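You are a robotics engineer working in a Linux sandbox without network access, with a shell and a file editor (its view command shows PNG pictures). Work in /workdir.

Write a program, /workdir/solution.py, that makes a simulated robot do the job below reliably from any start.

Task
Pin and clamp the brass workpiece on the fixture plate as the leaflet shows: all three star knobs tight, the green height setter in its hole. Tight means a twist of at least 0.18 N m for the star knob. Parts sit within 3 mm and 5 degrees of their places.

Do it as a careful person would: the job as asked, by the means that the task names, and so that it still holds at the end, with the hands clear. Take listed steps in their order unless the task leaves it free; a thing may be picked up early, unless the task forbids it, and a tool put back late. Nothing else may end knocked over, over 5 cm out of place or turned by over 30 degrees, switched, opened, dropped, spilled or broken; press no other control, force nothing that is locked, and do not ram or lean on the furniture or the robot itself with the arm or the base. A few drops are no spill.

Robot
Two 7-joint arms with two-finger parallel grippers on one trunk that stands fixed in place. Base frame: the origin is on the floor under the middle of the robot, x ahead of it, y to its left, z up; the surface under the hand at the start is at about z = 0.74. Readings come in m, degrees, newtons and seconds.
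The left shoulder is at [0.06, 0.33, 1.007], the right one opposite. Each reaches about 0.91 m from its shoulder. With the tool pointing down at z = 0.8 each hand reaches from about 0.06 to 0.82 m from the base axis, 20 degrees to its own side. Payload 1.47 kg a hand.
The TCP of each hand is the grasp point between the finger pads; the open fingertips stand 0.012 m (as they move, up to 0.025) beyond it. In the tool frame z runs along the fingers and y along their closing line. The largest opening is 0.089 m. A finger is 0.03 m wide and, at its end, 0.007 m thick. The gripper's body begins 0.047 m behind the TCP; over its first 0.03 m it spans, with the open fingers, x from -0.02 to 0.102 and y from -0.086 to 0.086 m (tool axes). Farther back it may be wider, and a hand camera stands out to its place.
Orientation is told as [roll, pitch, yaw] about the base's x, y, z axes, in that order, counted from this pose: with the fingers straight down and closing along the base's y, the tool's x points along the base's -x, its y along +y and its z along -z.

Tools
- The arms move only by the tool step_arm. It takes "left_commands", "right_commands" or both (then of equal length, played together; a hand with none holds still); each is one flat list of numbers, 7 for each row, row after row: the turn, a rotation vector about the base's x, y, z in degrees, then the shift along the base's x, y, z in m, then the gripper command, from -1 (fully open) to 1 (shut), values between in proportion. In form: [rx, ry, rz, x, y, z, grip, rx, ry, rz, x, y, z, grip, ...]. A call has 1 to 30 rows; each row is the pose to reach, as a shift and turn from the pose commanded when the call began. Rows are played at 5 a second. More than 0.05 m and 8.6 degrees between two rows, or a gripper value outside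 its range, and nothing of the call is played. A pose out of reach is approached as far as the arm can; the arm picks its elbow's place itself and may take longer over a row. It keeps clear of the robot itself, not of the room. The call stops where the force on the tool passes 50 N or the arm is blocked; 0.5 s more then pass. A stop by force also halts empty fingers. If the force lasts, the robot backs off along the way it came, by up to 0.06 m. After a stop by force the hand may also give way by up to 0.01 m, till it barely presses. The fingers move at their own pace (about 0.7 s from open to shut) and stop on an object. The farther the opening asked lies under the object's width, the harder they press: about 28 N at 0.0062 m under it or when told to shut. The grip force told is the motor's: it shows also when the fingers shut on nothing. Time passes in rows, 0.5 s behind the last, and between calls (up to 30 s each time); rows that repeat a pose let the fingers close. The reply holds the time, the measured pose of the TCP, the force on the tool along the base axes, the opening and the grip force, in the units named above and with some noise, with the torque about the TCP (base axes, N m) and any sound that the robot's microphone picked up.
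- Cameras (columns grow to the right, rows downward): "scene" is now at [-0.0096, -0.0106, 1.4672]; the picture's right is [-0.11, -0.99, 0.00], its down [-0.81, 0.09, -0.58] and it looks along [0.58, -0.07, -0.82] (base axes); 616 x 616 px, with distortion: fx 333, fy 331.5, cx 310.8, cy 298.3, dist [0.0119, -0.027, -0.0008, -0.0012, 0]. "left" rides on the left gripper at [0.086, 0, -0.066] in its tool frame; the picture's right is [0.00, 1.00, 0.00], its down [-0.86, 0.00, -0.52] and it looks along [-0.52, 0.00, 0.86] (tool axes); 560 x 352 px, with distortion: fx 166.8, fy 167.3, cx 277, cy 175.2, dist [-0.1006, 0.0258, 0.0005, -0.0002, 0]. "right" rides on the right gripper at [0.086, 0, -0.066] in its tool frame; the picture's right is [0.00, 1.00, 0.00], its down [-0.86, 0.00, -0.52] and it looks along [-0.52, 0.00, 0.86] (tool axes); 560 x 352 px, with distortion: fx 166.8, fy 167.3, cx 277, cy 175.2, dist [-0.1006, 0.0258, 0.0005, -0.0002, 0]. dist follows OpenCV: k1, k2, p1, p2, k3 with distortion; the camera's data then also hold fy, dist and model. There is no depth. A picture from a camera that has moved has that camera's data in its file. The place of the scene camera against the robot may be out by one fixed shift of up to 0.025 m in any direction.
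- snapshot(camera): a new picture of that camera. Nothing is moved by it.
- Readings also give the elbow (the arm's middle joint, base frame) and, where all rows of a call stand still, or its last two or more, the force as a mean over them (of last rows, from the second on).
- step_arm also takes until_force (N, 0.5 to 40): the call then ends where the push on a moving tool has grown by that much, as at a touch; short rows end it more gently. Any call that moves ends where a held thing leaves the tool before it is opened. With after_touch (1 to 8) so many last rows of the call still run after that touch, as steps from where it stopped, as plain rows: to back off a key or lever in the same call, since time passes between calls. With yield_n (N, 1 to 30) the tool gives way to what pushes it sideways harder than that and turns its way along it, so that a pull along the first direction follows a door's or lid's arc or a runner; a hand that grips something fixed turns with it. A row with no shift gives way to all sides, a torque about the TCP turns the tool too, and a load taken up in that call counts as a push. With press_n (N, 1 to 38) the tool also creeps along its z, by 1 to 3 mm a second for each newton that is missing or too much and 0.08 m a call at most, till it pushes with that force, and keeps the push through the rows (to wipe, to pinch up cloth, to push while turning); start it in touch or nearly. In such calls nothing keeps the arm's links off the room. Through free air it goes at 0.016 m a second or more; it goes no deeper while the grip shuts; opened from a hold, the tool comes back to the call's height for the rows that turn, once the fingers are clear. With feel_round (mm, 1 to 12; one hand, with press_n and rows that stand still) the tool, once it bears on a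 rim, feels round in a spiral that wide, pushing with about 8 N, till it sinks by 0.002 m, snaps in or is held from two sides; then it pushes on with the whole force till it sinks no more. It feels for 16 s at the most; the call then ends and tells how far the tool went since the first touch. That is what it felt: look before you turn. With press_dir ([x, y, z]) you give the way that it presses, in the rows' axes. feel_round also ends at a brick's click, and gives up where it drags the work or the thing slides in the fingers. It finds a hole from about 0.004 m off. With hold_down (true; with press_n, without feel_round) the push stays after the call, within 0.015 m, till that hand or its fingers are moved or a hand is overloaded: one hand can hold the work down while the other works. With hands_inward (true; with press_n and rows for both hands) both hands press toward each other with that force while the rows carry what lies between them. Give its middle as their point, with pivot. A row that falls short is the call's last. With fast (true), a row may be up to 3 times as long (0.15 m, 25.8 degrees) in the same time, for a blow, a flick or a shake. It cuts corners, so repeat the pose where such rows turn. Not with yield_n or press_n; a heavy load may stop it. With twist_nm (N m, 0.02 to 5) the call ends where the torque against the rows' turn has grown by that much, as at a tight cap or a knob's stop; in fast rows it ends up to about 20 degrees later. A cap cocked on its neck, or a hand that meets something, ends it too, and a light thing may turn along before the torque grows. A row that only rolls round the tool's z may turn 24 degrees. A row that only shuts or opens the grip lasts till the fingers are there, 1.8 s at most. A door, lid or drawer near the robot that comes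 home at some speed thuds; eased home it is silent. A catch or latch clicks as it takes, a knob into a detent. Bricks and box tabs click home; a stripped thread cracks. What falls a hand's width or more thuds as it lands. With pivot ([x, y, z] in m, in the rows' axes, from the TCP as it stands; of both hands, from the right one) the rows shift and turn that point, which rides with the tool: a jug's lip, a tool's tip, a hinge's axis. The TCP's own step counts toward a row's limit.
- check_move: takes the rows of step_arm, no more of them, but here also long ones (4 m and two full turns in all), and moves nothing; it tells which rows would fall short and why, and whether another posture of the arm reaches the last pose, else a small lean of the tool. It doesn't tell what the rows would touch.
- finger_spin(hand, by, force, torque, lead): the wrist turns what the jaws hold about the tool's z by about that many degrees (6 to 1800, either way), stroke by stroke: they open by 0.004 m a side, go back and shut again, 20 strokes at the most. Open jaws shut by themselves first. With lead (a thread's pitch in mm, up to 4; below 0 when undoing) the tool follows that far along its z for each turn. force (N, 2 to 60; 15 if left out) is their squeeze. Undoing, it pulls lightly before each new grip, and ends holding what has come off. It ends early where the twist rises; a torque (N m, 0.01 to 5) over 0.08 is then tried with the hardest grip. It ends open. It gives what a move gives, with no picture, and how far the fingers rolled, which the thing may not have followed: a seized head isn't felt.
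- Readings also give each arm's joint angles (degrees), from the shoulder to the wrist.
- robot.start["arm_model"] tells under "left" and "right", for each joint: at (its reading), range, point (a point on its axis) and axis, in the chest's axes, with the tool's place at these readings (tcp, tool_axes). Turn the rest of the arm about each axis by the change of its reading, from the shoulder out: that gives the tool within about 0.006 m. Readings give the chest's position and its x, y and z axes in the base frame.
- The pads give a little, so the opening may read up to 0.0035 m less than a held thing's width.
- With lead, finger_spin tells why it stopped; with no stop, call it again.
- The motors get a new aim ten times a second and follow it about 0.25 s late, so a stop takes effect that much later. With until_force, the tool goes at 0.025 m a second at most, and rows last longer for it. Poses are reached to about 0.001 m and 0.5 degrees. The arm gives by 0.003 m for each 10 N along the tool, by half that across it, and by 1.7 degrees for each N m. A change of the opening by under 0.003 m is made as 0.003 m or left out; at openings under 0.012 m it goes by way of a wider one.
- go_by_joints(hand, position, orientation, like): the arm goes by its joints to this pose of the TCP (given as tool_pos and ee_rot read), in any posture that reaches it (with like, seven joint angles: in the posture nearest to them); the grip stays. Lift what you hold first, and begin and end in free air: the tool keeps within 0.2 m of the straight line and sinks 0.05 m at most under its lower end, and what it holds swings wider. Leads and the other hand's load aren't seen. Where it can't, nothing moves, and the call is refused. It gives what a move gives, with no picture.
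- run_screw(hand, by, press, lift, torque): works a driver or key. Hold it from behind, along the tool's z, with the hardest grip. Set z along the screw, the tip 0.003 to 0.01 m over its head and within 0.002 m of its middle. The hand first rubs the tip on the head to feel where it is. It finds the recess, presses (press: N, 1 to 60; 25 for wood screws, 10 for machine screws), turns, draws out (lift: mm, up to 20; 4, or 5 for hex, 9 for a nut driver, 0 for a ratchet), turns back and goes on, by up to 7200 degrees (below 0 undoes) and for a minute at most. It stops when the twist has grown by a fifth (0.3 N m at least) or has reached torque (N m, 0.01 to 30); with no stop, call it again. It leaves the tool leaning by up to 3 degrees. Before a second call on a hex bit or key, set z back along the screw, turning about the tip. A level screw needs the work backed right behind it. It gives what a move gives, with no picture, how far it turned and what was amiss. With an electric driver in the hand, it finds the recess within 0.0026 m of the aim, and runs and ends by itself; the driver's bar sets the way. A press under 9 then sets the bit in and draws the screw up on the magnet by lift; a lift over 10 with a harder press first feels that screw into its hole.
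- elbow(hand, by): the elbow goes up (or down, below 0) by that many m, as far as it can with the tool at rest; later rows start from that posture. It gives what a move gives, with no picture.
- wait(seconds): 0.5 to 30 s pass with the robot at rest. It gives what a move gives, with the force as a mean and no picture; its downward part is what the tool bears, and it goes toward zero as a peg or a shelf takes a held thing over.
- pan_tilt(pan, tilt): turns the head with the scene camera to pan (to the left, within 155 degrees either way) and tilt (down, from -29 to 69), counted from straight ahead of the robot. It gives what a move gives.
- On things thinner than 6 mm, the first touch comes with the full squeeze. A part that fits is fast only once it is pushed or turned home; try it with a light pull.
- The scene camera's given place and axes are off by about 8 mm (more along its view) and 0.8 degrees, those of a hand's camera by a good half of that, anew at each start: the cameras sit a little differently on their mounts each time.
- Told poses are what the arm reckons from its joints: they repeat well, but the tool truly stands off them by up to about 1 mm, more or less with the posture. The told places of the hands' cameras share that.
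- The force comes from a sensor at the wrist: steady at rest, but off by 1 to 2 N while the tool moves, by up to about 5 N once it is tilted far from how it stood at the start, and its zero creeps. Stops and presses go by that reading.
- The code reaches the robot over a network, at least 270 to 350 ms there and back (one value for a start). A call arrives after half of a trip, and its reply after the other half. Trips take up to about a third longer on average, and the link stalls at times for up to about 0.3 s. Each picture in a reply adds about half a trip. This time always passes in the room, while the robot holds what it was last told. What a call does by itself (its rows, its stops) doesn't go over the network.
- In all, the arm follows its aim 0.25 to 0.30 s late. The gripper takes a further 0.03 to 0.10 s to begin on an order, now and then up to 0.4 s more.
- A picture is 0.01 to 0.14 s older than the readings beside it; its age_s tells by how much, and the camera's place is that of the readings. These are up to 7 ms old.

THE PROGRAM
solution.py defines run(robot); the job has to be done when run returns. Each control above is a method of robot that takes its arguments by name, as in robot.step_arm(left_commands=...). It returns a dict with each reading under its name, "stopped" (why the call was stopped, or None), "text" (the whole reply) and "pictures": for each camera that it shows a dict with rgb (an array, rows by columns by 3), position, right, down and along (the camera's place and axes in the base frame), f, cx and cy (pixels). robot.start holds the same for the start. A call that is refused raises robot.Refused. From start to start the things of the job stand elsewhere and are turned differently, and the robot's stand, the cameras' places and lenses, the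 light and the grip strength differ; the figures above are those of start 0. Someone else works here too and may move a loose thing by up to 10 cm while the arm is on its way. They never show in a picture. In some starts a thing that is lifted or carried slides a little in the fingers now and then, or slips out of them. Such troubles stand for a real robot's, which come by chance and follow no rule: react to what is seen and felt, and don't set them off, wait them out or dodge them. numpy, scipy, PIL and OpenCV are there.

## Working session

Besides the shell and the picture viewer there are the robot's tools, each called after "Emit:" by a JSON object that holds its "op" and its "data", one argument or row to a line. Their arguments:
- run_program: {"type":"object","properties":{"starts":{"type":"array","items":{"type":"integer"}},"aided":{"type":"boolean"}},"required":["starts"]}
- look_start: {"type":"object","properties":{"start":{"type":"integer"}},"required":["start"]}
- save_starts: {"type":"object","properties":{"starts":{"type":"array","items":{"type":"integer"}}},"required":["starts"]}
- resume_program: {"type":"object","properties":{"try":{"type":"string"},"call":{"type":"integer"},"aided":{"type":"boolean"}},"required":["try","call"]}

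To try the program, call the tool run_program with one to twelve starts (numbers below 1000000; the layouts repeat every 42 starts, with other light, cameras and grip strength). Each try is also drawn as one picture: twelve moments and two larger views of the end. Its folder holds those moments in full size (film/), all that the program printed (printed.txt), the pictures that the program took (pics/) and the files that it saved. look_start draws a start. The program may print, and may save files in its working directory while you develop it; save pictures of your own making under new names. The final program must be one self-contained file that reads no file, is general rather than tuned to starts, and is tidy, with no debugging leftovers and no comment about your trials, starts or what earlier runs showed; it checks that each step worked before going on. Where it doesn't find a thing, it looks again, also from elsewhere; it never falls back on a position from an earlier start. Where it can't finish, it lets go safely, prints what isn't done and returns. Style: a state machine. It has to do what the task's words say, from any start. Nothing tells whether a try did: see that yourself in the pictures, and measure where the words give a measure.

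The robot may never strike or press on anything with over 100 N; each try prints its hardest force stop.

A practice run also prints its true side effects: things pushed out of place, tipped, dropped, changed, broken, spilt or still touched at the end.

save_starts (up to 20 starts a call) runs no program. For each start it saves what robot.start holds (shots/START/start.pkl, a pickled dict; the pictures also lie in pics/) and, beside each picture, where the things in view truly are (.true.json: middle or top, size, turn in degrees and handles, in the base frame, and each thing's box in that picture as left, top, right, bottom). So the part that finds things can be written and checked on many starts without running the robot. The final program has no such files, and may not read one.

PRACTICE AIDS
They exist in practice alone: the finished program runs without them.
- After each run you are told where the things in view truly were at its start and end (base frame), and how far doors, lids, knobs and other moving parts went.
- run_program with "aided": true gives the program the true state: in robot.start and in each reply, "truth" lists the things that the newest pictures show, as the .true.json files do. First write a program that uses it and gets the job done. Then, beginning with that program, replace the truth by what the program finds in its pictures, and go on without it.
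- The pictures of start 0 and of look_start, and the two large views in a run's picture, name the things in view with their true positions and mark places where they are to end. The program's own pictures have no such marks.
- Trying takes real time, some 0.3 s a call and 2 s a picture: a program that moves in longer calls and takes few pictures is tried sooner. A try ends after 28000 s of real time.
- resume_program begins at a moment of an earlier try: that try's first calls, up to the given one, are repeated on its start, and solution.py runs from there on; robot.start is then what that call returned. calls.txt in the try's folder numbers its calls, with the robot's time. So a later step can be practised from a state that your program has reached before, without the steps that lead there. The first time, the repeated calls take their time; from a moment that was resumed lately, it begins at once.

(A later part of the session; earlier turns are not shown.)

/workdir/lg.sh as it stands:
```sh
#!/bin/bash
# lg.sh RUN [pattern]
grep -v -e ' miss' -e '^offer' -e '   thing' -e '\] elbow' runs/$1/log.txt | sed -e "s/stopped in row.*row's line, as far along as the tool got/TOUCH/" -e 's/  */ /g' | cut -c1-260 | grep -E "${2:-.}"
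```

Emit:
{"op": "run_program", "data": {
  "starts": [153,154,155,156,158,159,164,165,166,167,190,172]
}}

```text
start 153: the program ran to its end; ended at 1445 s after 609 calls; force stops 0; side effects: none; picture: runs/018_start153/film.png
truly, at the start (base frame, m): dowel pin middle [0.589, 0.306, 0.758], turned -165.0 degrees; dowel pin middle [0.602, 0.152, 0.746], turned 15.0 degrees; brown spoil board middle [0.509, -0.251, 0.746], turned -21.0 degrees; brass workpiece middle [0.459, -0.048, 0.745], turned 51.0 degrees; black heel post middle [0.462, 0.116, 0.761], turned 47.0 degrees; red strap clamp middle [0.461, 0.215, 0.745], turned -121.0 degrees; black heel post middle [0.44, 0.058, 0.761], turned -111.0 degrees; red strap clamp middle [0.55, 0.173, 0.745], turned -70.0 degrees; black heel post middle [0.699, -0.046, 0.761], turned -156.0 degrees; red strap clamp middle [0.522, 0.301, 0.745], turned -147.0 degrees; green height setter middle [0.759, -0.019, 0.755], turned -170.0 degrees; star knob middle [0.76, -0.152, 0.754], turned -12.0 degrees; star knob middle [0.567, -0.378, 0.754], turned 156.0 degrees; star knob middle [0.736, -0.327, 0.754], turned 152.0 degrees; pin holder middle [0.663, 0.235, 0.748], turned -90.0 degrees; knob holder middle [0.683, -0.26, 0.759], turned -90.0 degrees
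truly, at the end (base frame, m): dowel pin middle [0.593, 0.015, 0.762], turned -32.0 degrees; dowel pin middle [0.593, -0.035, 0.762], turned 27.0 degrees; brown spoil board middle [0.593, -0.01, 0.762], turned 90.0 degrees; brass workpiece middle [0.593, -0.01, 0.773], turned 90.0 degrees; black heel post middle [0.593, 0.09, 0.766], turned -70.0 degrees; red strap clamp middle [0.593, -0.084, 0.783], turned 91.0 degrees; red strap clamp middle [0.642, -0.01, 0.783], turned -179.0 degrees; black heel post middle [0.593, -0.11, 0.766], turned -130.0 degrees; red strap clamp middle [0.593, 0.064, 0.783], turned -90.0 degrees; green height setter middle [0.668, -0.085, 0.76], turned -80.0 degrees; star knob middle [0.593, 0.065, 0.782], turned -69.0 degrees; star knob middle [0.643, -0.01, 0.782], turned -15.0 degrees; star knob middle [0.593, -0.085, 0.782], turned -151.0 degrees; tallest rib middle [0.49, -0.506, 0.807], turned -90.0 degrees; shortest rib middle [0.49, -0.578, 0.78], turned -90.0 degrees; tail bone middle [0.49, -0.542, 0.765], turned -90.0 degrees
fetch: the dowel pin is not where it was
The set-up is complete.
t 1444.5 cpu 106

start 154: the program ran to its end; ended at 1380 s after 604 calls; force stops 0; side effects: none; picture: runs/018_start154/film.png
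truly, at the start (base frame, m): dowel pin middle [0.729, -0.001, 0.758], turned -108.0 degrees; dowel pin middle [0.468, 0.0, 0.758], turned -175.0 degrees; brown spoil board middle [0.522, -0.273, 0.746], turned -78.0 degrees; brass workpiece middle [0.499, -0.405, 0.745], turned -139.0 degrees; black heel post middle [0.561, 0.321, 0.761], turned 52.0 degrees; red strap clamp middle [0.529, 0.227, 0.745], turned 33.0 degrees; black heel post middle [0.738, 0.166, 0.761], turned 175.0 degrees; red strap clamp middle [0.483, 0.146, 0.745], turned -170.0 degrees; black heel post middle [0.8, 0.185, 0.761], turned 109.0 degrees; red strap clamp middle [0.466, 0.304, 0.745], turned 18.0 degrees; green height setter middle [0.435, -0.077, 0.755], turned 30.0 degrees; star knob middle [0.545, -0.083, 0.758], turned -149.0 degrees; star knob middle [0.603, -0.317, 0.754], turned -165.0 degrees; star knob middle [0.481, -0.154, 0.754], turned 98.0 degrees; pin holder middle [0.663, 0.235, 0.748], turned -90.0 degrees; knob holder middle [0.683, -0.26, 0.759], turned -90.0 degrees
truly, at the end (base frame, m): brown spoil board middle [0.594, -0.01, 0.762], turned -90.0 degrees; brass workpiece middle [0.593, -0.011, 0.773], turned 90.0 degrees; black heel post middle [0.668, -0.01, 0.766], turned -124.0 degrees; red strap clamp middle [0.642, -0.011, 0.783], turned -179.0 degrees; black heel post middle [0.593, 0.09, 0.766], turned -151.0 degrees; red strap clamp middle [0.593, 0.064, 0.783], turned -90.0 degrees; red strap clamp middle [0.593, -0.085, 0.783], turned 91.0 degrees; green height setter middle [0.668, -0.085, 0.76], turned -44.0 degrees; star knob middle [0.593, -0.085, 0.782], turned 129.0 degrees; star knob middle [0.593, 0.065, 0.782], turned 110.0 degrees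; star knob middle [0.643, -0.01, 0.782], turned 64.0 degrees; tallest rib middle [0.49, -0.506, 0.807], turned -90.0 degrees; shortest rib middle [0.49, -0.578, 0.78], turned -90.0 degrees; tail bone middle [0.49, -0.542, 0.765], turned -90.0 degrees; skull half middle [0.489, -0.614, 0.763], turned 0.0 degrees; short rib middle [0.49, -0.65, 0.789], turned -90.0 degrees
fetch: the right hand stopped: stopped in row 4 (right hand): the held thing left the tool; the commanded pose is now the measured one
The set-up is complete.
t 1380.0 cpu 89

start 155: the program ran to its end; ended at 1485 s after 615 calls; force stops 0; side effects: none; picture: runs/018_start155/film.png
truly, at the start (base frame, m): dowel pin middle [0.659, 0.173, 0.758], turned -41.0 degrees; dowel pin middle [0.681, 0.3, 0.758], turned 154.0 degrees; brown spoil board middle [0.521, -0.253, 0.746], turned 52.0 degrees; brass workpiece middle [0.418, -0.196, 0.745], turned -96.0 degrees; black heel post middle [0.72, 0.338, 0.761], turned -173.0 degrees; red strap clamp middle [0.427, 0.347, 0.745], turned 106.0 degrees; black heel post middle [0.717, 0.301, 0.761], turned 79.0 degrees; red strap clamp middle [0.608, 0.394, 0.745], turned -174.0 degrees; black heel post middle [0.498, 0.315, 0.761], turned 127.0 degrees; red strap clamp middle [0.421, 0.103, 0.745], turned -160.0 degrees; green height setter middle [0.698, 0.208, 0.755], turned 4.0 degrees; star knob middle [0.456, 0.019, 0.754], turned 148.0 degrees; star knob middle [0.649, -0.005, 0.756], turned 4.0 degrees; star knob middle [0.481, -0.056, 0.754], turned 176.0 degrees; knob holder middle [0.633, -0.21, 0.759], turned -90.0 degrees; pin holder middle [0.613, 0.285, 0.748], turned -90.0 degrees
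truly, at the end (base frame, m): dowel pin middle [0.543, 0.015, 0.762], turned -11.0 degrees; brown spoil board middle [0.544, 0.04, 0.762], turned 90.0 degrees; brass workpiece middle [0.544, 0.04, 0.773], turned 90.0 degrees; red strap clamp middle [0.544, -0.035, 0.783], turned 90.0 degrees; black heel post middle [0.618, 0.04, 0.766], turned 4.0 degrees; red strap clamp middle [0.543, 0.114, 0.783], turned -90.0 degrees; black heel post middle [0.543, -0.06, 0.766], turned -174.0 degrees; red strap clamp middle [0.592, 0.04, 0.783], turned -180.0 degrees; green height setter middle [0.618, -0.035, 0.76], turned 43.0 degrees; star knob middle [0.593, 0.04, 0.782], turned 80.0 degrees; star knob middle [0.543, -0.035, 0.782], turned 127.0 degrees; star knob middle [0.543, 0.115, 0.782], turned -40.0 degrees; tallest rib middle [0.44, -0.456, 0.807], turned -90.0 degrees; shortest rib middle [0.44, -0.528, 0.78], turned -90.0 degrees; tail bone middle [0.44, -0.492, 0.765], turned -90.0 degrees; short rib middle [0.44, -0.6, 0.789], turned -90.0 degrees
align: the left hand stopped: stopped in row 14 (left hand): the held thing left the tool; the commanded pose is now the measured one
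The set-up is complete.
t 1484.8 cpu 106

start 156: the program ran to its end; ended at 1510 s after 645 calls; force stops 0; side effects: none; picture: runs/018_start156/film.png
truly, at the start (base frame, m): dowel pin middle [0.5, 0.256, 0.758], turned 147.0 degrees; dowel pin middle [0.456, 0.164, 0.758], turned 23.0 degrees; brown spoil board middle [0.544, -0.158, 0.746], turned 76.0 degrees; brass workpiece middle [0.413, -0.151, 0.745], turned -69.0 degrees; black heel post middle [0.387, 0.28, 0.761], turned 61.0 degrees; red strap clamp middle [0.484, 0.331, 0.745], turned -74.0 degrees; black heel post middle [0.525, 0.173, 0.749], turned 89.0 degrees; red strap clamp middle [0.424, 0.038, 0.745], turned -130.0 degrees; black heel post middle [0.444, -0.059, 0.761], turned -19.0 degrees; red strap clamp middle [0.473, 0.203, 0.745], turned -172.0 degrees; green height setter middle [0.392, 0.226, 0.755], turned 62.0 degrees; star knob middle [0.646, 0.154, 0.75], turned -178.0 degrees; star knob middle [0.782, -0.274, 0.754], turned -178.0 degrees; star knob middle [0.425, -0.301, 0.754], turned 136.0 degrees; knob holder middle [0.633, -0.21, 0.759], turned -90.0 degrees; tallest rib middle [0.44, -0.456, 0.807], turned -90.0 degrees
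truly, at the end (base frame, m): dowel pin middle [0.543, 0.065, 0.762], turned 5.0 degrees; brown spoil board middle [0.543, 0.039, 0.762], turned -90.0 degrees; brass workpiece middle [0.543, 0.04, 0.773], turned 90.0 degrees; black heel post middle [0.543, 0.14, 0.766], turned -130.0 degrees; red strap clamp middle [0.544, -0.035, 0.783], turned 90.0 degrees; black heel post middle [0.543, -0.06, 0.766], turned -128.0 degrees; red strap clamp middle [0.593, 0.039, 0.783], turned -180.0 degrees; black heel post middle [0.618, 0.04, 0.766], turned -12.0 degrees; red strap clamp middle [0.543, 0.114, 0.783], turned -91.0 degrees; green height setter middle [0.618, -0.035, 0.76], turned 55.0 degrees; star knob middle [0.543, -0.035, 0.782], turned 107.0 degrees; star knob middle [0.543, 0.115, 0.782], turned -71.0 degrees; star knob middle [0.593, 0.04, 0.782], turned -118.0 degrees; tallest rib middle [0.44, -0.456, 0.807], turned -90.0 degrees; shortest rib middle [0.44, -0.528, 0.78], turned -90.0 degrees; tail bone middle [0.44, -0.492, 0.765], turned -90.0 degrees
The set-up is complete.
t 1509.9 cpu 112

start 158: the program ran to its end; ended at 1414 s after 601 calls; force stops 0; side effects: none; picture: runs/018_start158/film.png
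truly, at the start (base frame, m): dowel pin middle [0.693, 0.028, 0.758], turned -137.0 degrees; dowel pin middle [0.516, 0.153, 0.758], turned -148.0 degrees; brown spoil board middle [0.527, -0.337, 0.746], turned 178.0 degrees; brass workpiece middle [0.478, -0.177, 0.745], turned 135.0 degrees; black heel post middle [0.779, 0.291, 0.761], turned 134.0 degrees; red strap clamp middle [0.48, 0.222, 0.745], turned 39.0 degrees; black heel post middle [0.489, 0.02, 0.761], turned -104.0 degrees; red strap clamp middle [0.465, 0.128, 0.745], turned -66.0 degrees; black heel post middle [0.499, 0.056, 0.761], turned 4.0 degrees; red strap clamp middle [0.56, 0.302, 0.745], turned -80.0 degrees; green height setter middle [0.734, 0.119, 0.755], turned -114.0 degrees; star knob middle [0.481, -0.08, 0.754], turned 145.0 degrees; star knob middle [0.58, -0.146, 0.757], turned 27.0 degrees; star knob middle [0.646, -0.416, 0.754], turned 16.0 degrees; knob holder middle [0.683, -0.26, 0.759], turned -90.0 degrees; pin holder middle [0.663, 0.235, 0.748], turned -90.0 degrees
truly, at the end (base frame, m): dowel pin middle [0.593, -0.035, 0.762], turned -166.0 degrees; dowel pin middle [0.593, 0.015, 0.762], turned 145.0 degrees; brown spoil board middle [0.593, -0.01, 0.762], turned -90.0 degrees; brass workpiece middle [0.592, -0.01, 0.773], turned -89.0 degrees; black heel post middle [0.593, -0.11, 0.766], turned 71.0 degrees; red strap clamp middle [0.592, -0.085, 0.783], turned 90.0 degrees; black heel post middle [0.668, -0.01, 0.766], turned -106.0 degrees; red strap clamp middle [0.594, 0.064, 0.783], turned -89.0 degrees; red strap clamp middle [0.642, -0.011, 0.783], turned -180.0 degrees; green height setter middle [0.668, -0.085, 0.76], turned -109.0 degrees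; star knob middle [0.593, 0.065, 0.782], turned 161.0 degrees; star knob middle [0.593, -0.085, 0.782], turned -42.0 degrees; star knob middle [0.643, -0.01, 0.782], turned -1.0 degrees; tallest rib middle [0.49, -0.506, 0.807], turned -90.0 degrees; shortest rib middle [0.49, -0.578, 0.78], turned -90.0 degrees; tail bone middle [0.49, -0.542, 0.765], turned -90.0 degrees
fetch: the right hand stopped: stopped in row 4 (right hand): the held thing left the tool; the commanded pose is now the measured one
The set-up is complete.
t 1414.0 cpu 94

start 159: the program ran to its end; ended at 1404 s after 591 calls; force stops 0; side effects: none; picture: runs/018_start159/film.png
truly, at the start (base frame, m): dowel pin middle [0.641, 0.206, 0.758], turned 167.0 degrees; dowel pin middle [0.43, 0.354, 0.758], turned 152.0 degrees; brown spoil board middle [0.382, -0.117, 0.746], turned -28.0 degrees; brass workpiece middle [0.39, 0.008, 0.745], turned -7.0 degrees; black heel post middle [0.486, 0.224, 0.761], turned 42.0 degrees; red strap clamp middle [0.369, 0.279, 0.745], turned -159.0 degrees; black heel post middle [0.379, 0.217, 0.761], turned 91.0 degrees; red strap clamp middle [0.351, 0.395, 0.745], turned 101.0 degrees; black heel post middle [0.574, 0.189, 0.761], turned 22.0 degrees; red strap clamp middle [0.689, 0.358, 0.745], turned -161.0 degrees; green height setter middle [0.408, 0.085, 0.755], turned 116.0 degrees; star knob middle [0.587, 0.135, 0.759], turned 131.0 degrees; star knob middle [0.465, -0.385, 0.754], turned -74.0 degrees; star knob middle [0.36, -0.329, 0.754], turned 37.0 degrees; knob holder middle [0.583, -0.21, 0.759], turned -90.0 degrees; pin holder middle [0.563, 0.285, 0.748], turned -90.0 degrees
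truly, at the end (base frame, m): dowel pin middle [0.493, 0.065, 0.762], turned 17.0 degrees; brown spoil board middle [0.494, 0.039, 0.762], turned -90.0 degrees; brass workpiece middle [0.494, 0.04, 0.773], turned 90.0 degrees; black heel post middle [0.493, -0.06, 0.766], turned 154.0 degrees; red strap clamp middle [0.493, 0.114, 0.783], turned -90.0 degrees; black heel post middle [0.493, 0.14, 0.766], turned -170.0 degrees; red strap clamp middle [0.493, -0.034, 0.783], turned 90.0 degrees; black heel post middle [0.568, 0.04, 0.766], turned -86.0 degrees; red strap clamp middle [0.543, 0.039, 0.783], turned -180.0 degrees; green height setter middle [0.568, -0.035, 0.76], turned -55.0 degrees; star knob middle [0.493, -0.035, 0.782], turned -9.0 degrees; star knob middle [0.543, 0.04, 0.782], turned -26.0 degrees; star knob middle [0.493, 0.115, 0.782], turned -120.0 degrees; tallest rib middle [0.39, -0.456, 0.807], turned -90.0 degrees; shortest rib middle [0.39, -0.528, 0.78], turned -90.0 degrees; tail bone middle [0.39, -0.492, 0.765], turned -90.0 degrees
The set-up is complete.
t 1403.9 cpu 97

start 164: the program ran to its end; ended at 1446 s after 618 calls; force stops 0; side effects: none; picture: runs/018_start164/film.png
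truly, at the start (base frame, m): dowel pin middle [0.517, 0.371, 0.758], turned -151.0 degrees; dowel pin middle [0.553, 0.36, 0.758], turned -141.0 degrees; brown spoil board middle [0.498, -0.278, 0.746], turned -44.0 degrees; brass workpiece middle [0.49, -0.14, 0.745], turned -172.0 degrees; black heel post middle [0.448, 0.073, 0.761], turned -179.0 degrees; red strap clamp middle [0.732, 0.116, 0.745], turned 117.0 degrees; black heel post middle [0.541, 0.262, 0.761], turned -21.0 degrees; red strap clamp middle [0.441, 0.007, 0.745], turned 127.0 degrees; black heel post middle [0.501, -0.055, 0.761], turned 99.0 degrees; red strap clamp middle [0.506, 0.174, 0.745], turned -108.0 degrees; green height setter middle [0.743, 0.273, 0.755], turned -147.0 degrees; star knob middle [0.606, 0.021, 0.766], turned 151.0 degrees; star knob middle [0.585, -0.257, 0.75], turned 13.0 degrees; star knob middle [0.731, -0.004, 0.754], turned -177.0 degrees; knob holder middle [0.627, -0.232, 0.759], turned -77.0 degrees; tallest rib middle [0.49, -0.456, 0.807], turned -90.0 degrees
truly, at the end (base frame, m): dowel pin middle [0.593, 0.015, 0.762], turned 37.0 degrees; brown spoil board middle [0.593, 0.04, 0.762], turned 90.0 degrees; brass workpiece middle [0.593, 0.04, 0.773], turned 90.0 degrees; black heel post middle [0.593, -0.06, 0.766], turned -37.0 degrees; red strap clamp middle [0.592, 0.114, 0.783], turned -90.0 degrees; black heel post middle [0.668, 0.04, 0.766], turned -51.0 degrees; red strap clamp middle [0.592, -0.034, 0.783], turned 90.0 degrees; red strap clamp middle [0.643, 0.04, 0.783], turned -180.0 degrees; green height setter middle [0.668, -0.035, 0.76], turned -169.0 degrees; star knob middle [0.643, 0.04, 0.782], turned 165.0 degrees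; star knob middle [0.593, -0.035, 0.782], turned 105.0 degrees; star knob middle [0.593, 0.115, 0.782], turned 107.0 degrees; tallest rib middle [0.49, -0.456, 0.807], turned -90.0 degrees; shortest rib middle [0.49, -0.528, 0.78], turned -90.0 degrees; tail bone middle [0.49, -0.492, 0.765], turned -90.0 degrees; short rib middle [0.49, -0.6, 0.789], turned -90.0 degrees
The set-up is complete.
t 1445.9 cpu 87

start 165: the program ran to its end; ended at 1448 s after 612 calls; force stops 0; side effects: none; picture: runs/018_start165/film.png
truly, at the start (base frame, m): dowel pin middle [0.676, -0.055, 0.758], turned -139.0 degrees; dowel pin middle [0.698, 0.126, 0.758], turned 70.0 degrees; brown spoil board middle [0.487, -0.274, 0.746], turned -18.0 degrees; brass workpiece middle [0.411, -0.125, 0.745], turned -92.0 degrees; black heel post middle [0.699, -0.144, 0.761], turned 142.0 degrees; red strap clamp middle [0.5, 0.194, 0.745], turned 107.0 degrees; black heel post middle [0.403, 0.019, 0.761], turned -112.0 degrees; red strap clamp middle [0.761, 0.249, 0.745], turned -172.0 degrees; black heel post middle [0.648, -0.003, 0.761], turned 79.0 degrees; red strap clamp middle [0.399, 0.092, 0.745], turned 90.0 degrees; green height setter middle [0.456, 0.081, 0.755], turned -166.0 degrees; star knob middle [0.668, -0.304, 0.754], turned 166.0 degrees; star knob middle [0.807, -0.301, 0.754], turned 134.0 degrees; star knob middle [0.66, -0.231, 0.754], turned 36.0 degrees; pin holder middle [0.613, 0.185, 0.748], turned -90.0 degrees; knob holder middle [0.633, -0.31, 0.759], turned -90.0 degrees
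truly, at the end (base frame, m): dowel pin middle [0.543, -0.035, 0.762], turned 115.0 degrees; brown spoil board middle [0.544, -0.06, 0.762], turned -90.0 degrees; brass workpiece middle [0.544, -0.061, 0.773], turned 90.0 degrees; black heel post middle [0.543, 0.04, 0.766], turned 7.0 degrees; red strap clamp middle [0.592, -0.06, 0.783], turned -180.0 degrees; black heel post middle [0.618, -0.06, 0.766], turned 39.0 degrees; red strap clamp middle [0.544, -0.134, 0.783], turned 90.0 degrees; red strap clamp middle [0.543, 0.015, 0.783], turned -90.0 degrees; green height setter middle [0.618, -0.135, 0.76], turned 124.0 degrees; star knob middle [0.543, -0.135, 0.782], turned 136.0 degrees; star knob middle [0.593, -0.06, 0.782], turned -138.0 degrees; star knob middle [0.543, 0.015, 0.782], turned -1.0 degrees; tallest rib middle [0.44, -0.556, 0.807], turned -90.0 degrees; tail bone middle [0.44, -0.592, 0.765], turned -90.0 degrees; shortest rib middle [0.44, -0.628, 0.78], turned -90.0 degrees; skull half middle [0.439, -0.664, 0.763], turned 0.0 degrees
The set-up is complete.
t 1447.8 cpu 94

start 166: the program ran to its end; ended at 1568 s after 691 calls; force stops 0; side effects: none; picture: runs/018_start166/film.png
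truly, at the start (base frame, m): dowel pin middle [0.583, 0.228, 0.758], turned -128.0 degrees; brown spoil board middle [0.617, -0.252, 0.746], turned 172.0 degrees; brass workpiece middle [0.526, -0.16, 0.745], turned 162.0 degrees; black heel post middle [0.777, 0.064, 0.761], turned -137.0 degrees; red strap clamp middle [0.558, 0.122, 0.745], turned -139.0 degrees; black heel post middle [0.553, 0.278, 0.761], turned -98.0 degrees; red strap clamp middle [0.5, 0.015, 0.745], turned 59.0 degrees; black heel post middle [0.912, 0.168, 0.761], turned 70.0 degrees; red strap clamp middle [0.518, 0.213, 0.745], turned -15.0 degrees; green height setter middle [0.493, 0.159, 0.755], turned 80.0 degrees; star knob middle [0.86, -0.356, 0.754], turned 4.0 degrees; star knob middle [0.487, -0.264, 0.754], turned 40.0 degrees; star knob middle [0.6, -0.363, 0.754], turned -100.0 degrees; knob holder middle [0.733, -0.26, 0.759], turned -90.0 degrees; pin holder middle [0.713, 0.235, 0.748], turned -90.0 degrees; tallest rib middle [0.54, -0.506, 0.807], turned -90.0 degrees
truly, at the end (base frame, m): dowel pin middle [0.643, 0.015, 0.762], turned -103.0 degrees; brown spoil board middle [0.643, -0.01, 0.762], turned 90.0 degrees; brass workpiece middle [0.643, -0.011, 0.773], turned 90.0 degrees; black heel post middle [0.643, 0.089, 0.766], turned -100.0 degrees; red strap clamp middle [0.644, 0.064, 0.783], turned -89.0 degrees; black heel post middle [0.718, -0.01, 0.766], turned -50.0 degrees; red strap clamp middle [0.643, -0.084, 0.783], turned 91.0 degrees; red strap clamp middle [0.692, -0.011, 0.783], turned -179.0 degrees; green height setter middle [0.718, -0.085, 0.76], turned 31.0 degrees; star knob middle [0.643, -0.085, 0.782], turned -161.0 degrees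; star knob middle [0.693, -0.01, 0.782], turned 91.0 degrees; star knob middle [0.643, 0.065, 0.782], turned -110.0 degrees; tallest rib middle [0.54, -0.506, 0.807], turned -90.0 degrees; shortest rib middle [0.54, -0.578, 0.78], turned -90.0 degrees; tail bone middle [0.54, -0.542, 0.765], turned -90.0 degrees; skull half middle [0.539, -0.614, 0.763], turned 0.0 degrees
insert: the dowel pin sticks 4 mm short of its seat
hand_over: the star knob is not between the left fingers
hand_over: the star knob is not between the left fingers
hand_over: the star knob is not between the left fingers
The set-up is complete.
t 1568.2 cpu 86

start 167: the program ran to its end; ended at 1397 s after 576 calls; force stops 0; side effects: none; picture: runs/018_start167/film.png
truly, at the start (base frame, m): dowel pin middle [0.518, 0.271, 0.758], turned 177.0 degrees; dowel pin middle [0.709, 0.107, 0.758], turned 21.0 degrees; brown spoil board middle [0.535, -0.297, 0.746], turned -154.0 degrees; brass workpiece middle [0.49, -0.161, 0.745], turned -103.0 degrees; black heel post middle [0.522, 0.039, 0.761], turned -5.0 degrees; red strap clamp middle [0.483, -0.038, 0.745], turned 141.0 degrees; black heel post middle [0.546, 0.124, 0.761], turned -67.0 degrees; red strap clamp middle [0.48, 0.129, 0.745], turned -90.0 degrees; black heel post middle [0.618, -0.11, 0.766], turned -8.0 degrees; red strap clamp middle [0.457, 0.266, 0.745], turned 109.0 degrees; green height setter middle [0.556, 0.283, 0.755], turned -113.0 degrees; star knob middle [0.675, -0.144, 0.754], turned -55.0 degrees; star knob middle [0.78, -0.275, 0.754], turned 179.0 degrees; star knob middle [0.767, -0.379, 0.754], turned -13.0 degrees; knob holder middle [0.683, -0.26, 0.759], turned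 -90.0 degrees; tallest rib middle [0.49, -0.506, 0.807], turned -90.0 degrees
truly, at the end (base frame, m): dowel pin middle [0.593, 0.015, 0.762], turned -16.0 degrees; dowel pin middle [0.593, -0.035, 0.762], turned 38.0 degrees; brown spoil board middle [0.593, -0.01, 0.762], turned -90.0 degrees; brass workpiece middle [0.593, -0.01, 0.773], turned 90.0 degrees; black heel post middle [0.668, -0.01, 0.766], turned 151.0 degrees; red strap clamp middle [0.642, -0.01, 0.783], turned -180.0 degrees; black heel post middle [0.593, -0.11, 0.766], turned -9.0 degrees; red strap clamp middle [0.593, 0.064, 0.783], turned -90.0 degrees; red strap clamp middle [0.592, -0.084, 0.783], turned 91.0 degrees; green height setter middle [0.668, -0.085, 0.76], turned -70.0 degrees; star knob middle [0.593, -0.085, 0.782], turned -75.0 degrees; star knob middle [0.593, 0.065, 0.782], turned 157.0 degrees; star knob middle [0.643, -0.01, 0.782], turned 107.0 degrees; tallest rib middle [0.49, -0.506, 0.807], turned -90.0 degrees; shortest rib middle [0.49, -0.578, 0.78], turned -90.0 degrees; tail bone middle [0.49, -0.542, 0.765], turned -90.0 degrees
The set-up is complete.
t 1396.3 cpu 94

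start 190: the program ran to its end; ended at 1571 s after 647 calls; force stops 0; side effects: none; picture: runs/018_start190/film.png
truly, at the start (base frame, m): dowel pin middle [0.671, 0.336, 0.758], turned -86.0 degrees; dowel pin middle [0.554, 0.146, 0.758], turned 144.0 degrees; brown spoil board middle [0.706, -0.271, 0.746], turned -91.0 degrees; brass workpiece middle [0.594, -0.289, 0.745], turned -110.0 degrees; black heel post middle [0.87, 0.231, 0.761], turned 62.0 degrees; red strap clamp middle [0.627, 0.239, 0.745], turned -165.0 degrees; black heel post middle [0.529, 0.318, 0.761], turned -54.0 degrees; red strap clamp middle [0.586, 0.328, 0.745], turned 118.0 degrees; black heel post middle [0.567, 0.188, 0.761], turned -42.0 degrees; red strap clamp middle [0.661, 0.174, 0.745], turned -177.0 degrees; green height setter middle [0.595, 0.064, 0.755], turned -112.0 degrees; star knob middle [0.703, -0.004, 0.765], turned 141.0 degrees; star knob middle [0.636, 0.0, 0.758], turned -91.0 degrees; star knob middle [0.654, -0.142, 0.754], turned -35.0 degrees; tallest rib middle [0.59, -0.456, 0.807], turned -90.0 degrees; knob holder middle [0.783, -0.21, 0.759], turned -90.0 degrees
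truly, at the end (base frame, m): dowel pin middle [0.693, 0.015, 0.762], turned -110.0 degrees; dowel pin middle [0.693, 0.065, 0.762], turned -161.0 degrees; brown spoil board middle [0.693, 0.04, 0.762], turned -90.0 degrees; brass workpiece middle [0.693, 0.04, 0.773], turned -90.0 degrees; red strap clamp middle [0.694, 0.115, 0.783], turned -88.0 degrees; black heel post middle [0.768, 0.04, 0.766], turned 13.0 degrees; red strap clamp middle [0.742, 0.04, 0.783], turned -180.0 degrees; black heel post middle [0.693, 0.14, 0.766], turned -135.0 degrees; red strap clamp middle [0.692, -0.035, 0.783], turned 90.0 degrees; green height setter middle [0.768, -0.035, 0.76], turned 168.0 degrees; star knob middle [0.743, 0.04, 0.782], turned 170.0 degrees; star knob middle [0.693, -0.035, 0.782], turned 142.0 degrees; star knob middle [0.693, 0.115, 0.782], turned 46.0 degrees; tallest rib middle [0.59, -0.456, 0.807], turned -90.0 degrees; shortest rib middle [0.59, -0.528, 0.78], turned -90.0 degrees; tail bone middle [0.59, -0.492, 0.765], turned -90.0 degrees
fetch: the star knob is not where it was
hand_over: the right hand stopped: stopped in row 11 (right hand): the held thing left the tool; the commanded pose is now the measured one
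The set-up is complete.
t 1570.3 cpu 101

start 172: the program ran to its end; ended at 1363 s after 560 calls; force stops 0; side effects: none; picture: runs/018_start172/film.png
truly, at the start (base frame, m): dowel pin middle [0.559, 0.082, 0.758], turned -142.0 degrees; dowel pin middle [0.747, 0.193, 0.758], turned -5.0 degrees; brown spoil board middle [0.492, -0.31, 0.746], turned -165.0 degrees; brass workpiece middle [0.581, -0.42, 0.745], turned 147.0 degrees; black heel post middle [0.521, 0.165, 0.761], turned -72.0 degrees; red strap clamp middle [0.46, 0.126, 0.745], turned -115.0 degrees; black heel post middle [0.513, 0.231, 0.761], turned -85.0 degrees; red strap clamp middle [0.527, 0.276, 0.745], turned 176.0 degrees; black heel post middle [0.41, -0.063, 0.761], turned 146.0 degrees; red strap clamp middle [0.744, -0.059, 0.745], turned 176.0 degrees; green height setter middle [0.465, 0.047, 0.755], turned -45.0 degrees; star knob middle [0.746, -0.179, 0.754], turned 139.0 degrees; star knob middle [0.531, -0.073, 0.75], turned 2.0 degrees; star knob middle [0.547, -0.156, 0.759], turned -145.0 degrees; pin holder middle [0.663, 0.185, 0.748], turned -90.0 degrees; knob holder middle [0.683, -0.31, 0.759], turned -90.0 degrees
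truly, at the end (base frame, m): brown spoil board middle [0.593, -0.06, 0.762], turned -90.0 degrees; brass workpiece middle [0.594, -0.06, 0.773], turned -90.0 degrees; black heel post middle [0.668, -0.06, 0.766], turned 83.0 degrees; red strap clamp middle [0.642, -0.06, 0.783], turned -180.0 degrees; red strap clamp middle [0.594, 0.015, 0.783], turned -88.0 degrees; black heel post middle [0.593, 0.04, 0.766], turned 110.0 degrees; red strap clamp middle [0.592, -0.134, 0.783], turned 90.0 degrees; green height setter middle [0.668, -0.135, 0.76], turned -6.0 degrees; star knob middle [0.643, -0.06, 0.782], turned 168.0 degrees; star knob middle [0.593, -0.135, 0.782], turned -85.0 degrees; star knob middle [0.593, 0.015, 0.782], turned 2.0 degrees; tallest rib middle [0.49, -0.556, 0.807], turned -90.0 degrees; tail bone middle [0.49, -0.592, 0.765], turned -90.0 degrees; shortest rib middle [0.49, -0.628, 0.78], turned -90.0 degrees; skull half middle [0.489, -0.664, 0.763], turned 0.0 degrees; short rib middle [0.49, -0.7, 0.789], turned -90.0 degrees
The set-up is complete.
t 1363.2 cpu 133
```

```bash
cd /workdir; ./lg.sh 018_start166 | grep -B14 -A3 'sticks 4' | cut -c1-170;  ./lg.sh 018_start166 'PLAN|fit|TROUBLE|STATE hand_over|STATE give' | grep -B6 -A7 'not between' | cut -c1-170
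```

```text
 fit 3 measure dowel pin [ 0.17 -0.74 6.72] [-0.03 -0.1 -0. ] merit [0.1 0.28] [0.33, 0.56, 0.28, 0.52]
 off [ 0.6242 1.8582 13.4847] [-0.05 0.18 -0.18]
 fit 4 measure dowel pin [-0.67 -0.28 3.68] [-0.04 0.17 0. ] merit [0.08 0.21] [0.31, 0.59, 0.16, 0.55]
 off [-0.1603 -0.2722 19.1197] [ 0.32 -0.02 -0.18]
 fit 5 measure dowel pin [ 0.05 -0.55 7.36] [ 0.05 -0.02 0. ] merit [0.1 0.35] [0.4, 0.74, 0.37, 0.55]
 off [ 0.4684 1.0879 11.8384] [ 0.2 0.13 -0.18]
STATE insert 146.4 79 31
 step 0.0 [-0.1 0.5 9. ] [ 0.8 2.2 -1.1]
 step 0.0 [-0.1 0.5 4.8] [-0.5 3.2 0. ]
 step 0.0 [-0. 0.3 4.3] [-3.1 4.6 5.2]
 step 0.7 [0.1 0.1 4.3] [-3.4 4.8 5.8]
 step 1.4 [0.3 0.1 4.3] [-3.5 3.9 5.5]
 step 2.1 [0.3 0. 4.2] [-3.6 3.8 5.4]
 step 2.8 [ 0.3 -0.1 4.1] [-1.7 3.5 5.2]
TROUBLE the dowel pin sticks 4 mm short of its seat 
STATE recover 169.9 90 31
STATE align 179.5 94 31
 fit 6 measure dowel pin [-0.1 0.67 3.86] [ 0.08 0.16 -0. ] merit [0.06 0.71] [0.75, 0.71]
 fit 55 measure star knob [-1.19 -0.96 0.64] [ 0.65 -0.58 -0.03] merit [0.19 0.57] [0.56, 0.58, 0.57, 0.66]
 fit 56 seated star knob [ 0.24 0.34 -0.94] [ 0.19 -0.51 -0.66] merit [0.16 0.65] [0.63, 0.69]
PLAN right knob right knob 9.2 right [ 0.86 -0.3567 0.7538] handover
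 fit 57 fetch star knob [ 0.04 -0.21 0.01] [-0.31 0.04 0.8 ] merit [0.56 0.71] [0.71]
STATE hand_over 1121.2 512 73
 fit 58 measure star knob [-3.96 -0.48 2.15] [0.13 5.11 0.11] merit [-0.1 0.22] [0.33, 0.22]
TROUBLE the star knob is not between the left fingers 
STATE hand_over 1155.9 526 73
 fit 59 measure star knob [0.19 0.26 0.05] [ 0.1 0.04 -0.05] merit [-0.12 0.18] [0.26, 0.18]
TROUBLE the star knob is not between the left fingers 
STATE hand_over 1182.9 539 74
 fit 60 measure star knob [-0.37 -0.04 -0.29] [ 0.1 -0.14 0.03] merit [-0.11 0.21] [0.36, 0.21]
TROUBLE the star knob is not between the left fingers 
STATE give_back 1207.3 550 75
 fit 61 measure star knob [-0.27 -0.08 -0.17] [-0.01 0.12 0.09] merit [0. 0.] [0.47]
PLAN right knob right knob 2.1 left [ 0.5396 -0.069 0.7491] handover
 fit 62 fetch star knob [-0.6 0.13 0.02] [0.09 0.02 0.37] merit [0.67 0.62] [0.63]
STATE hand_over 1268.4 584 78
 fit 63 measure star knob [-0.09 0.29 -0.22] [0.08 0.1 0.06] merit [-0.05 0.59] [0.45, 0.62]
 fit 64 measure star knob [-0.71 1.21 0.34] [-0.71 -0.29 -0. ] merit [0.29 0.64] [0.64, 0.61]
```

```bash
cd /workdir; for r in 018_start190 018_start153 017_start126; do echo == $r; ./lg.sh $r 'PLAN|fit|TROUBLE' | grep -B3 -A2 'not where\|not between' | cut -c1-170; done
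```

```text
== 018_start190
 fit 51 seated star knob [-0.03 -0.13 -0.74] [-0.02 -0.27 -1.55] merit [0.09 0.63] [0.59, 0.67]
PLAN left knob left knob 1.4 right [ 0.6545 -0.1433 0.7537] handover
 fit 52 fetch star knob [-0.78 0.52 0.01] [-0.03 -0.01 -1.54] merit [-0.7 0.04] [0.04]
TROUBLE the star knob is not where it was 
PLAN left knob left knob 1.9 right [ 0.6096 -0.1698 0.7498] handover
 fit 53 fetch star knob [-0.43 0.02 -0. ] [-0.08 0.01 0.37] merit [0.67 0.65] [0.65]
== 018_start153
 fit 4 seated dowel pin [-0.1 0.32 -0.19] [ 0.41 0.35 -0.05] merit [0.01 0.71] [0.84, 0.51]
PLAN right pin right pin 6.5 left [0.604 0.1519 0.7453] handover
 fit 5 fetch dowel pin [0.29 0.13 0. ] [-0. -0. 0.45] merit [-0.78 0.03] [0.03]
TROUBLE the dowel pin is not where it was 
PLAN right pin None 1.1 left [0.5508 0.1715 0.7451] 
 fit 6 fetch strap clamp [-0.2 0.11 0.03] [0.09 0.04 0.05] merit [0.76 0.91] [0.91]
== 017_start126
TROUBLE the left hand stopped: stopped in row 11 (left hand): the held thing left the tool; the commanded pose is now the measured one 
PLAN right clamp right clamp 1.8 right [0.4259 0.2297 0.7459] 
 fit 42 fetch strap clamp [-0.09 -0.62 0.04] [ 0. -0.02 0.22] merit [0.76 0.86] [0.87]
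TROUBLE the strap clamp is not between the right fingers 
PLAN right clamp right clamp 3.4 right [0.4069 0.2908 0.7459] 
 fit 43 fetch strap clamp [-0.2 -0.61 0.06] [0.06 0.09 0.13] merit [0.81 0.87] [0.88]
```

```bash
cd /workdir; ./lg.sh 018_start166 'fit [1-8] |off|PLAN left pin' | head -16 | cut -c1-170; python3 - <<'EOF'
import cv2,numpy as np
rows=[]
for ks in ((1,2,6),(3,),(5,),(57,58,61)):
    im=np.hstack([cv2.imread(f'runs/018_start166/fit_{k:03d}.png') for k in ks]); rows.append(np.pad(im,((0,0),(0,1500-im.shape[1]),(0,0))))
cv2.imwrite('v/a.png',np.vstack(rows))
EOF
```

```text
PLAN left pin left pin 0.7 left [0.5833 0.2275 0.7575] 
 fit 1 fetch dowel pin [ 0.05 -0.14 0. ] [-0.03 -0.13 -0.03] merit [0.51 0.64] [0.65]
 fit 2 measure dowel pin [-1.34 0.77 4.09] [0. 0.04 0. ] merit [0.05 0.23] [0.27, 0.54]
 off [-0.5652 -1.2382 20.1067] [ 0.15 0.13 -0.18]
 fit 3 measure dowel pin [ 0.17 -0.74 6.72] [-0.03 -0.1 -0. ] merit [0.1 0.28] [0.33, 0.56, 0.28, 0.52]
 off [ 0.6242 1.8582 13.4847] [-0.05 0.18 -0.18]
 fit 4 measure dowel pin [-0.67 -0.28 3.68] [-0.04 0.17 0. ] merit [0.08 0.21] [0.31, 0.59, 0.16, 0.55]
 off [-0.1603 -0.2722 19.1197] [ 0.32 -0.02 -0.18]
 fit 5 measure dowel pin [ 0.05 -0.55 7.36] [ 0.05 -0.02 0. ] merit [0.1 0.35] [0.4, 0.74, 0.37, 0.55]
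 off [ 0.4684 1.0879 11.8384] [ 0.2 0.13 -0.18]
 fit 6 measure dowel pin [-0.1 0.67 3.86] [ 0.08 0.16 -0. ] merit [0.06 0.71] [0.75, 0.71]
 off [ 0.2381 -1.3546 19.477 ] [-0.27 -0.07 0.32]
 fit 7 measure dowel pin [0.05 0.62 3.73] [ 0.18 0.33 -0. ] merit [0.07 0.68] [0.63, 0.78, 0.74, 0.7]
 off [ 0.3118 -0.1404 15.2126] [-0.16 -0.1 0.33]
 fit 8 seated dowel pin [-0.12 0.51 0.13] [-0.16 -0.67 -0.01] merit [0.04 0.76] [0.79, 0.73]
 off [-0.6355 -0.3639 24.1035] [ 0.01 -0. -0.28]
```

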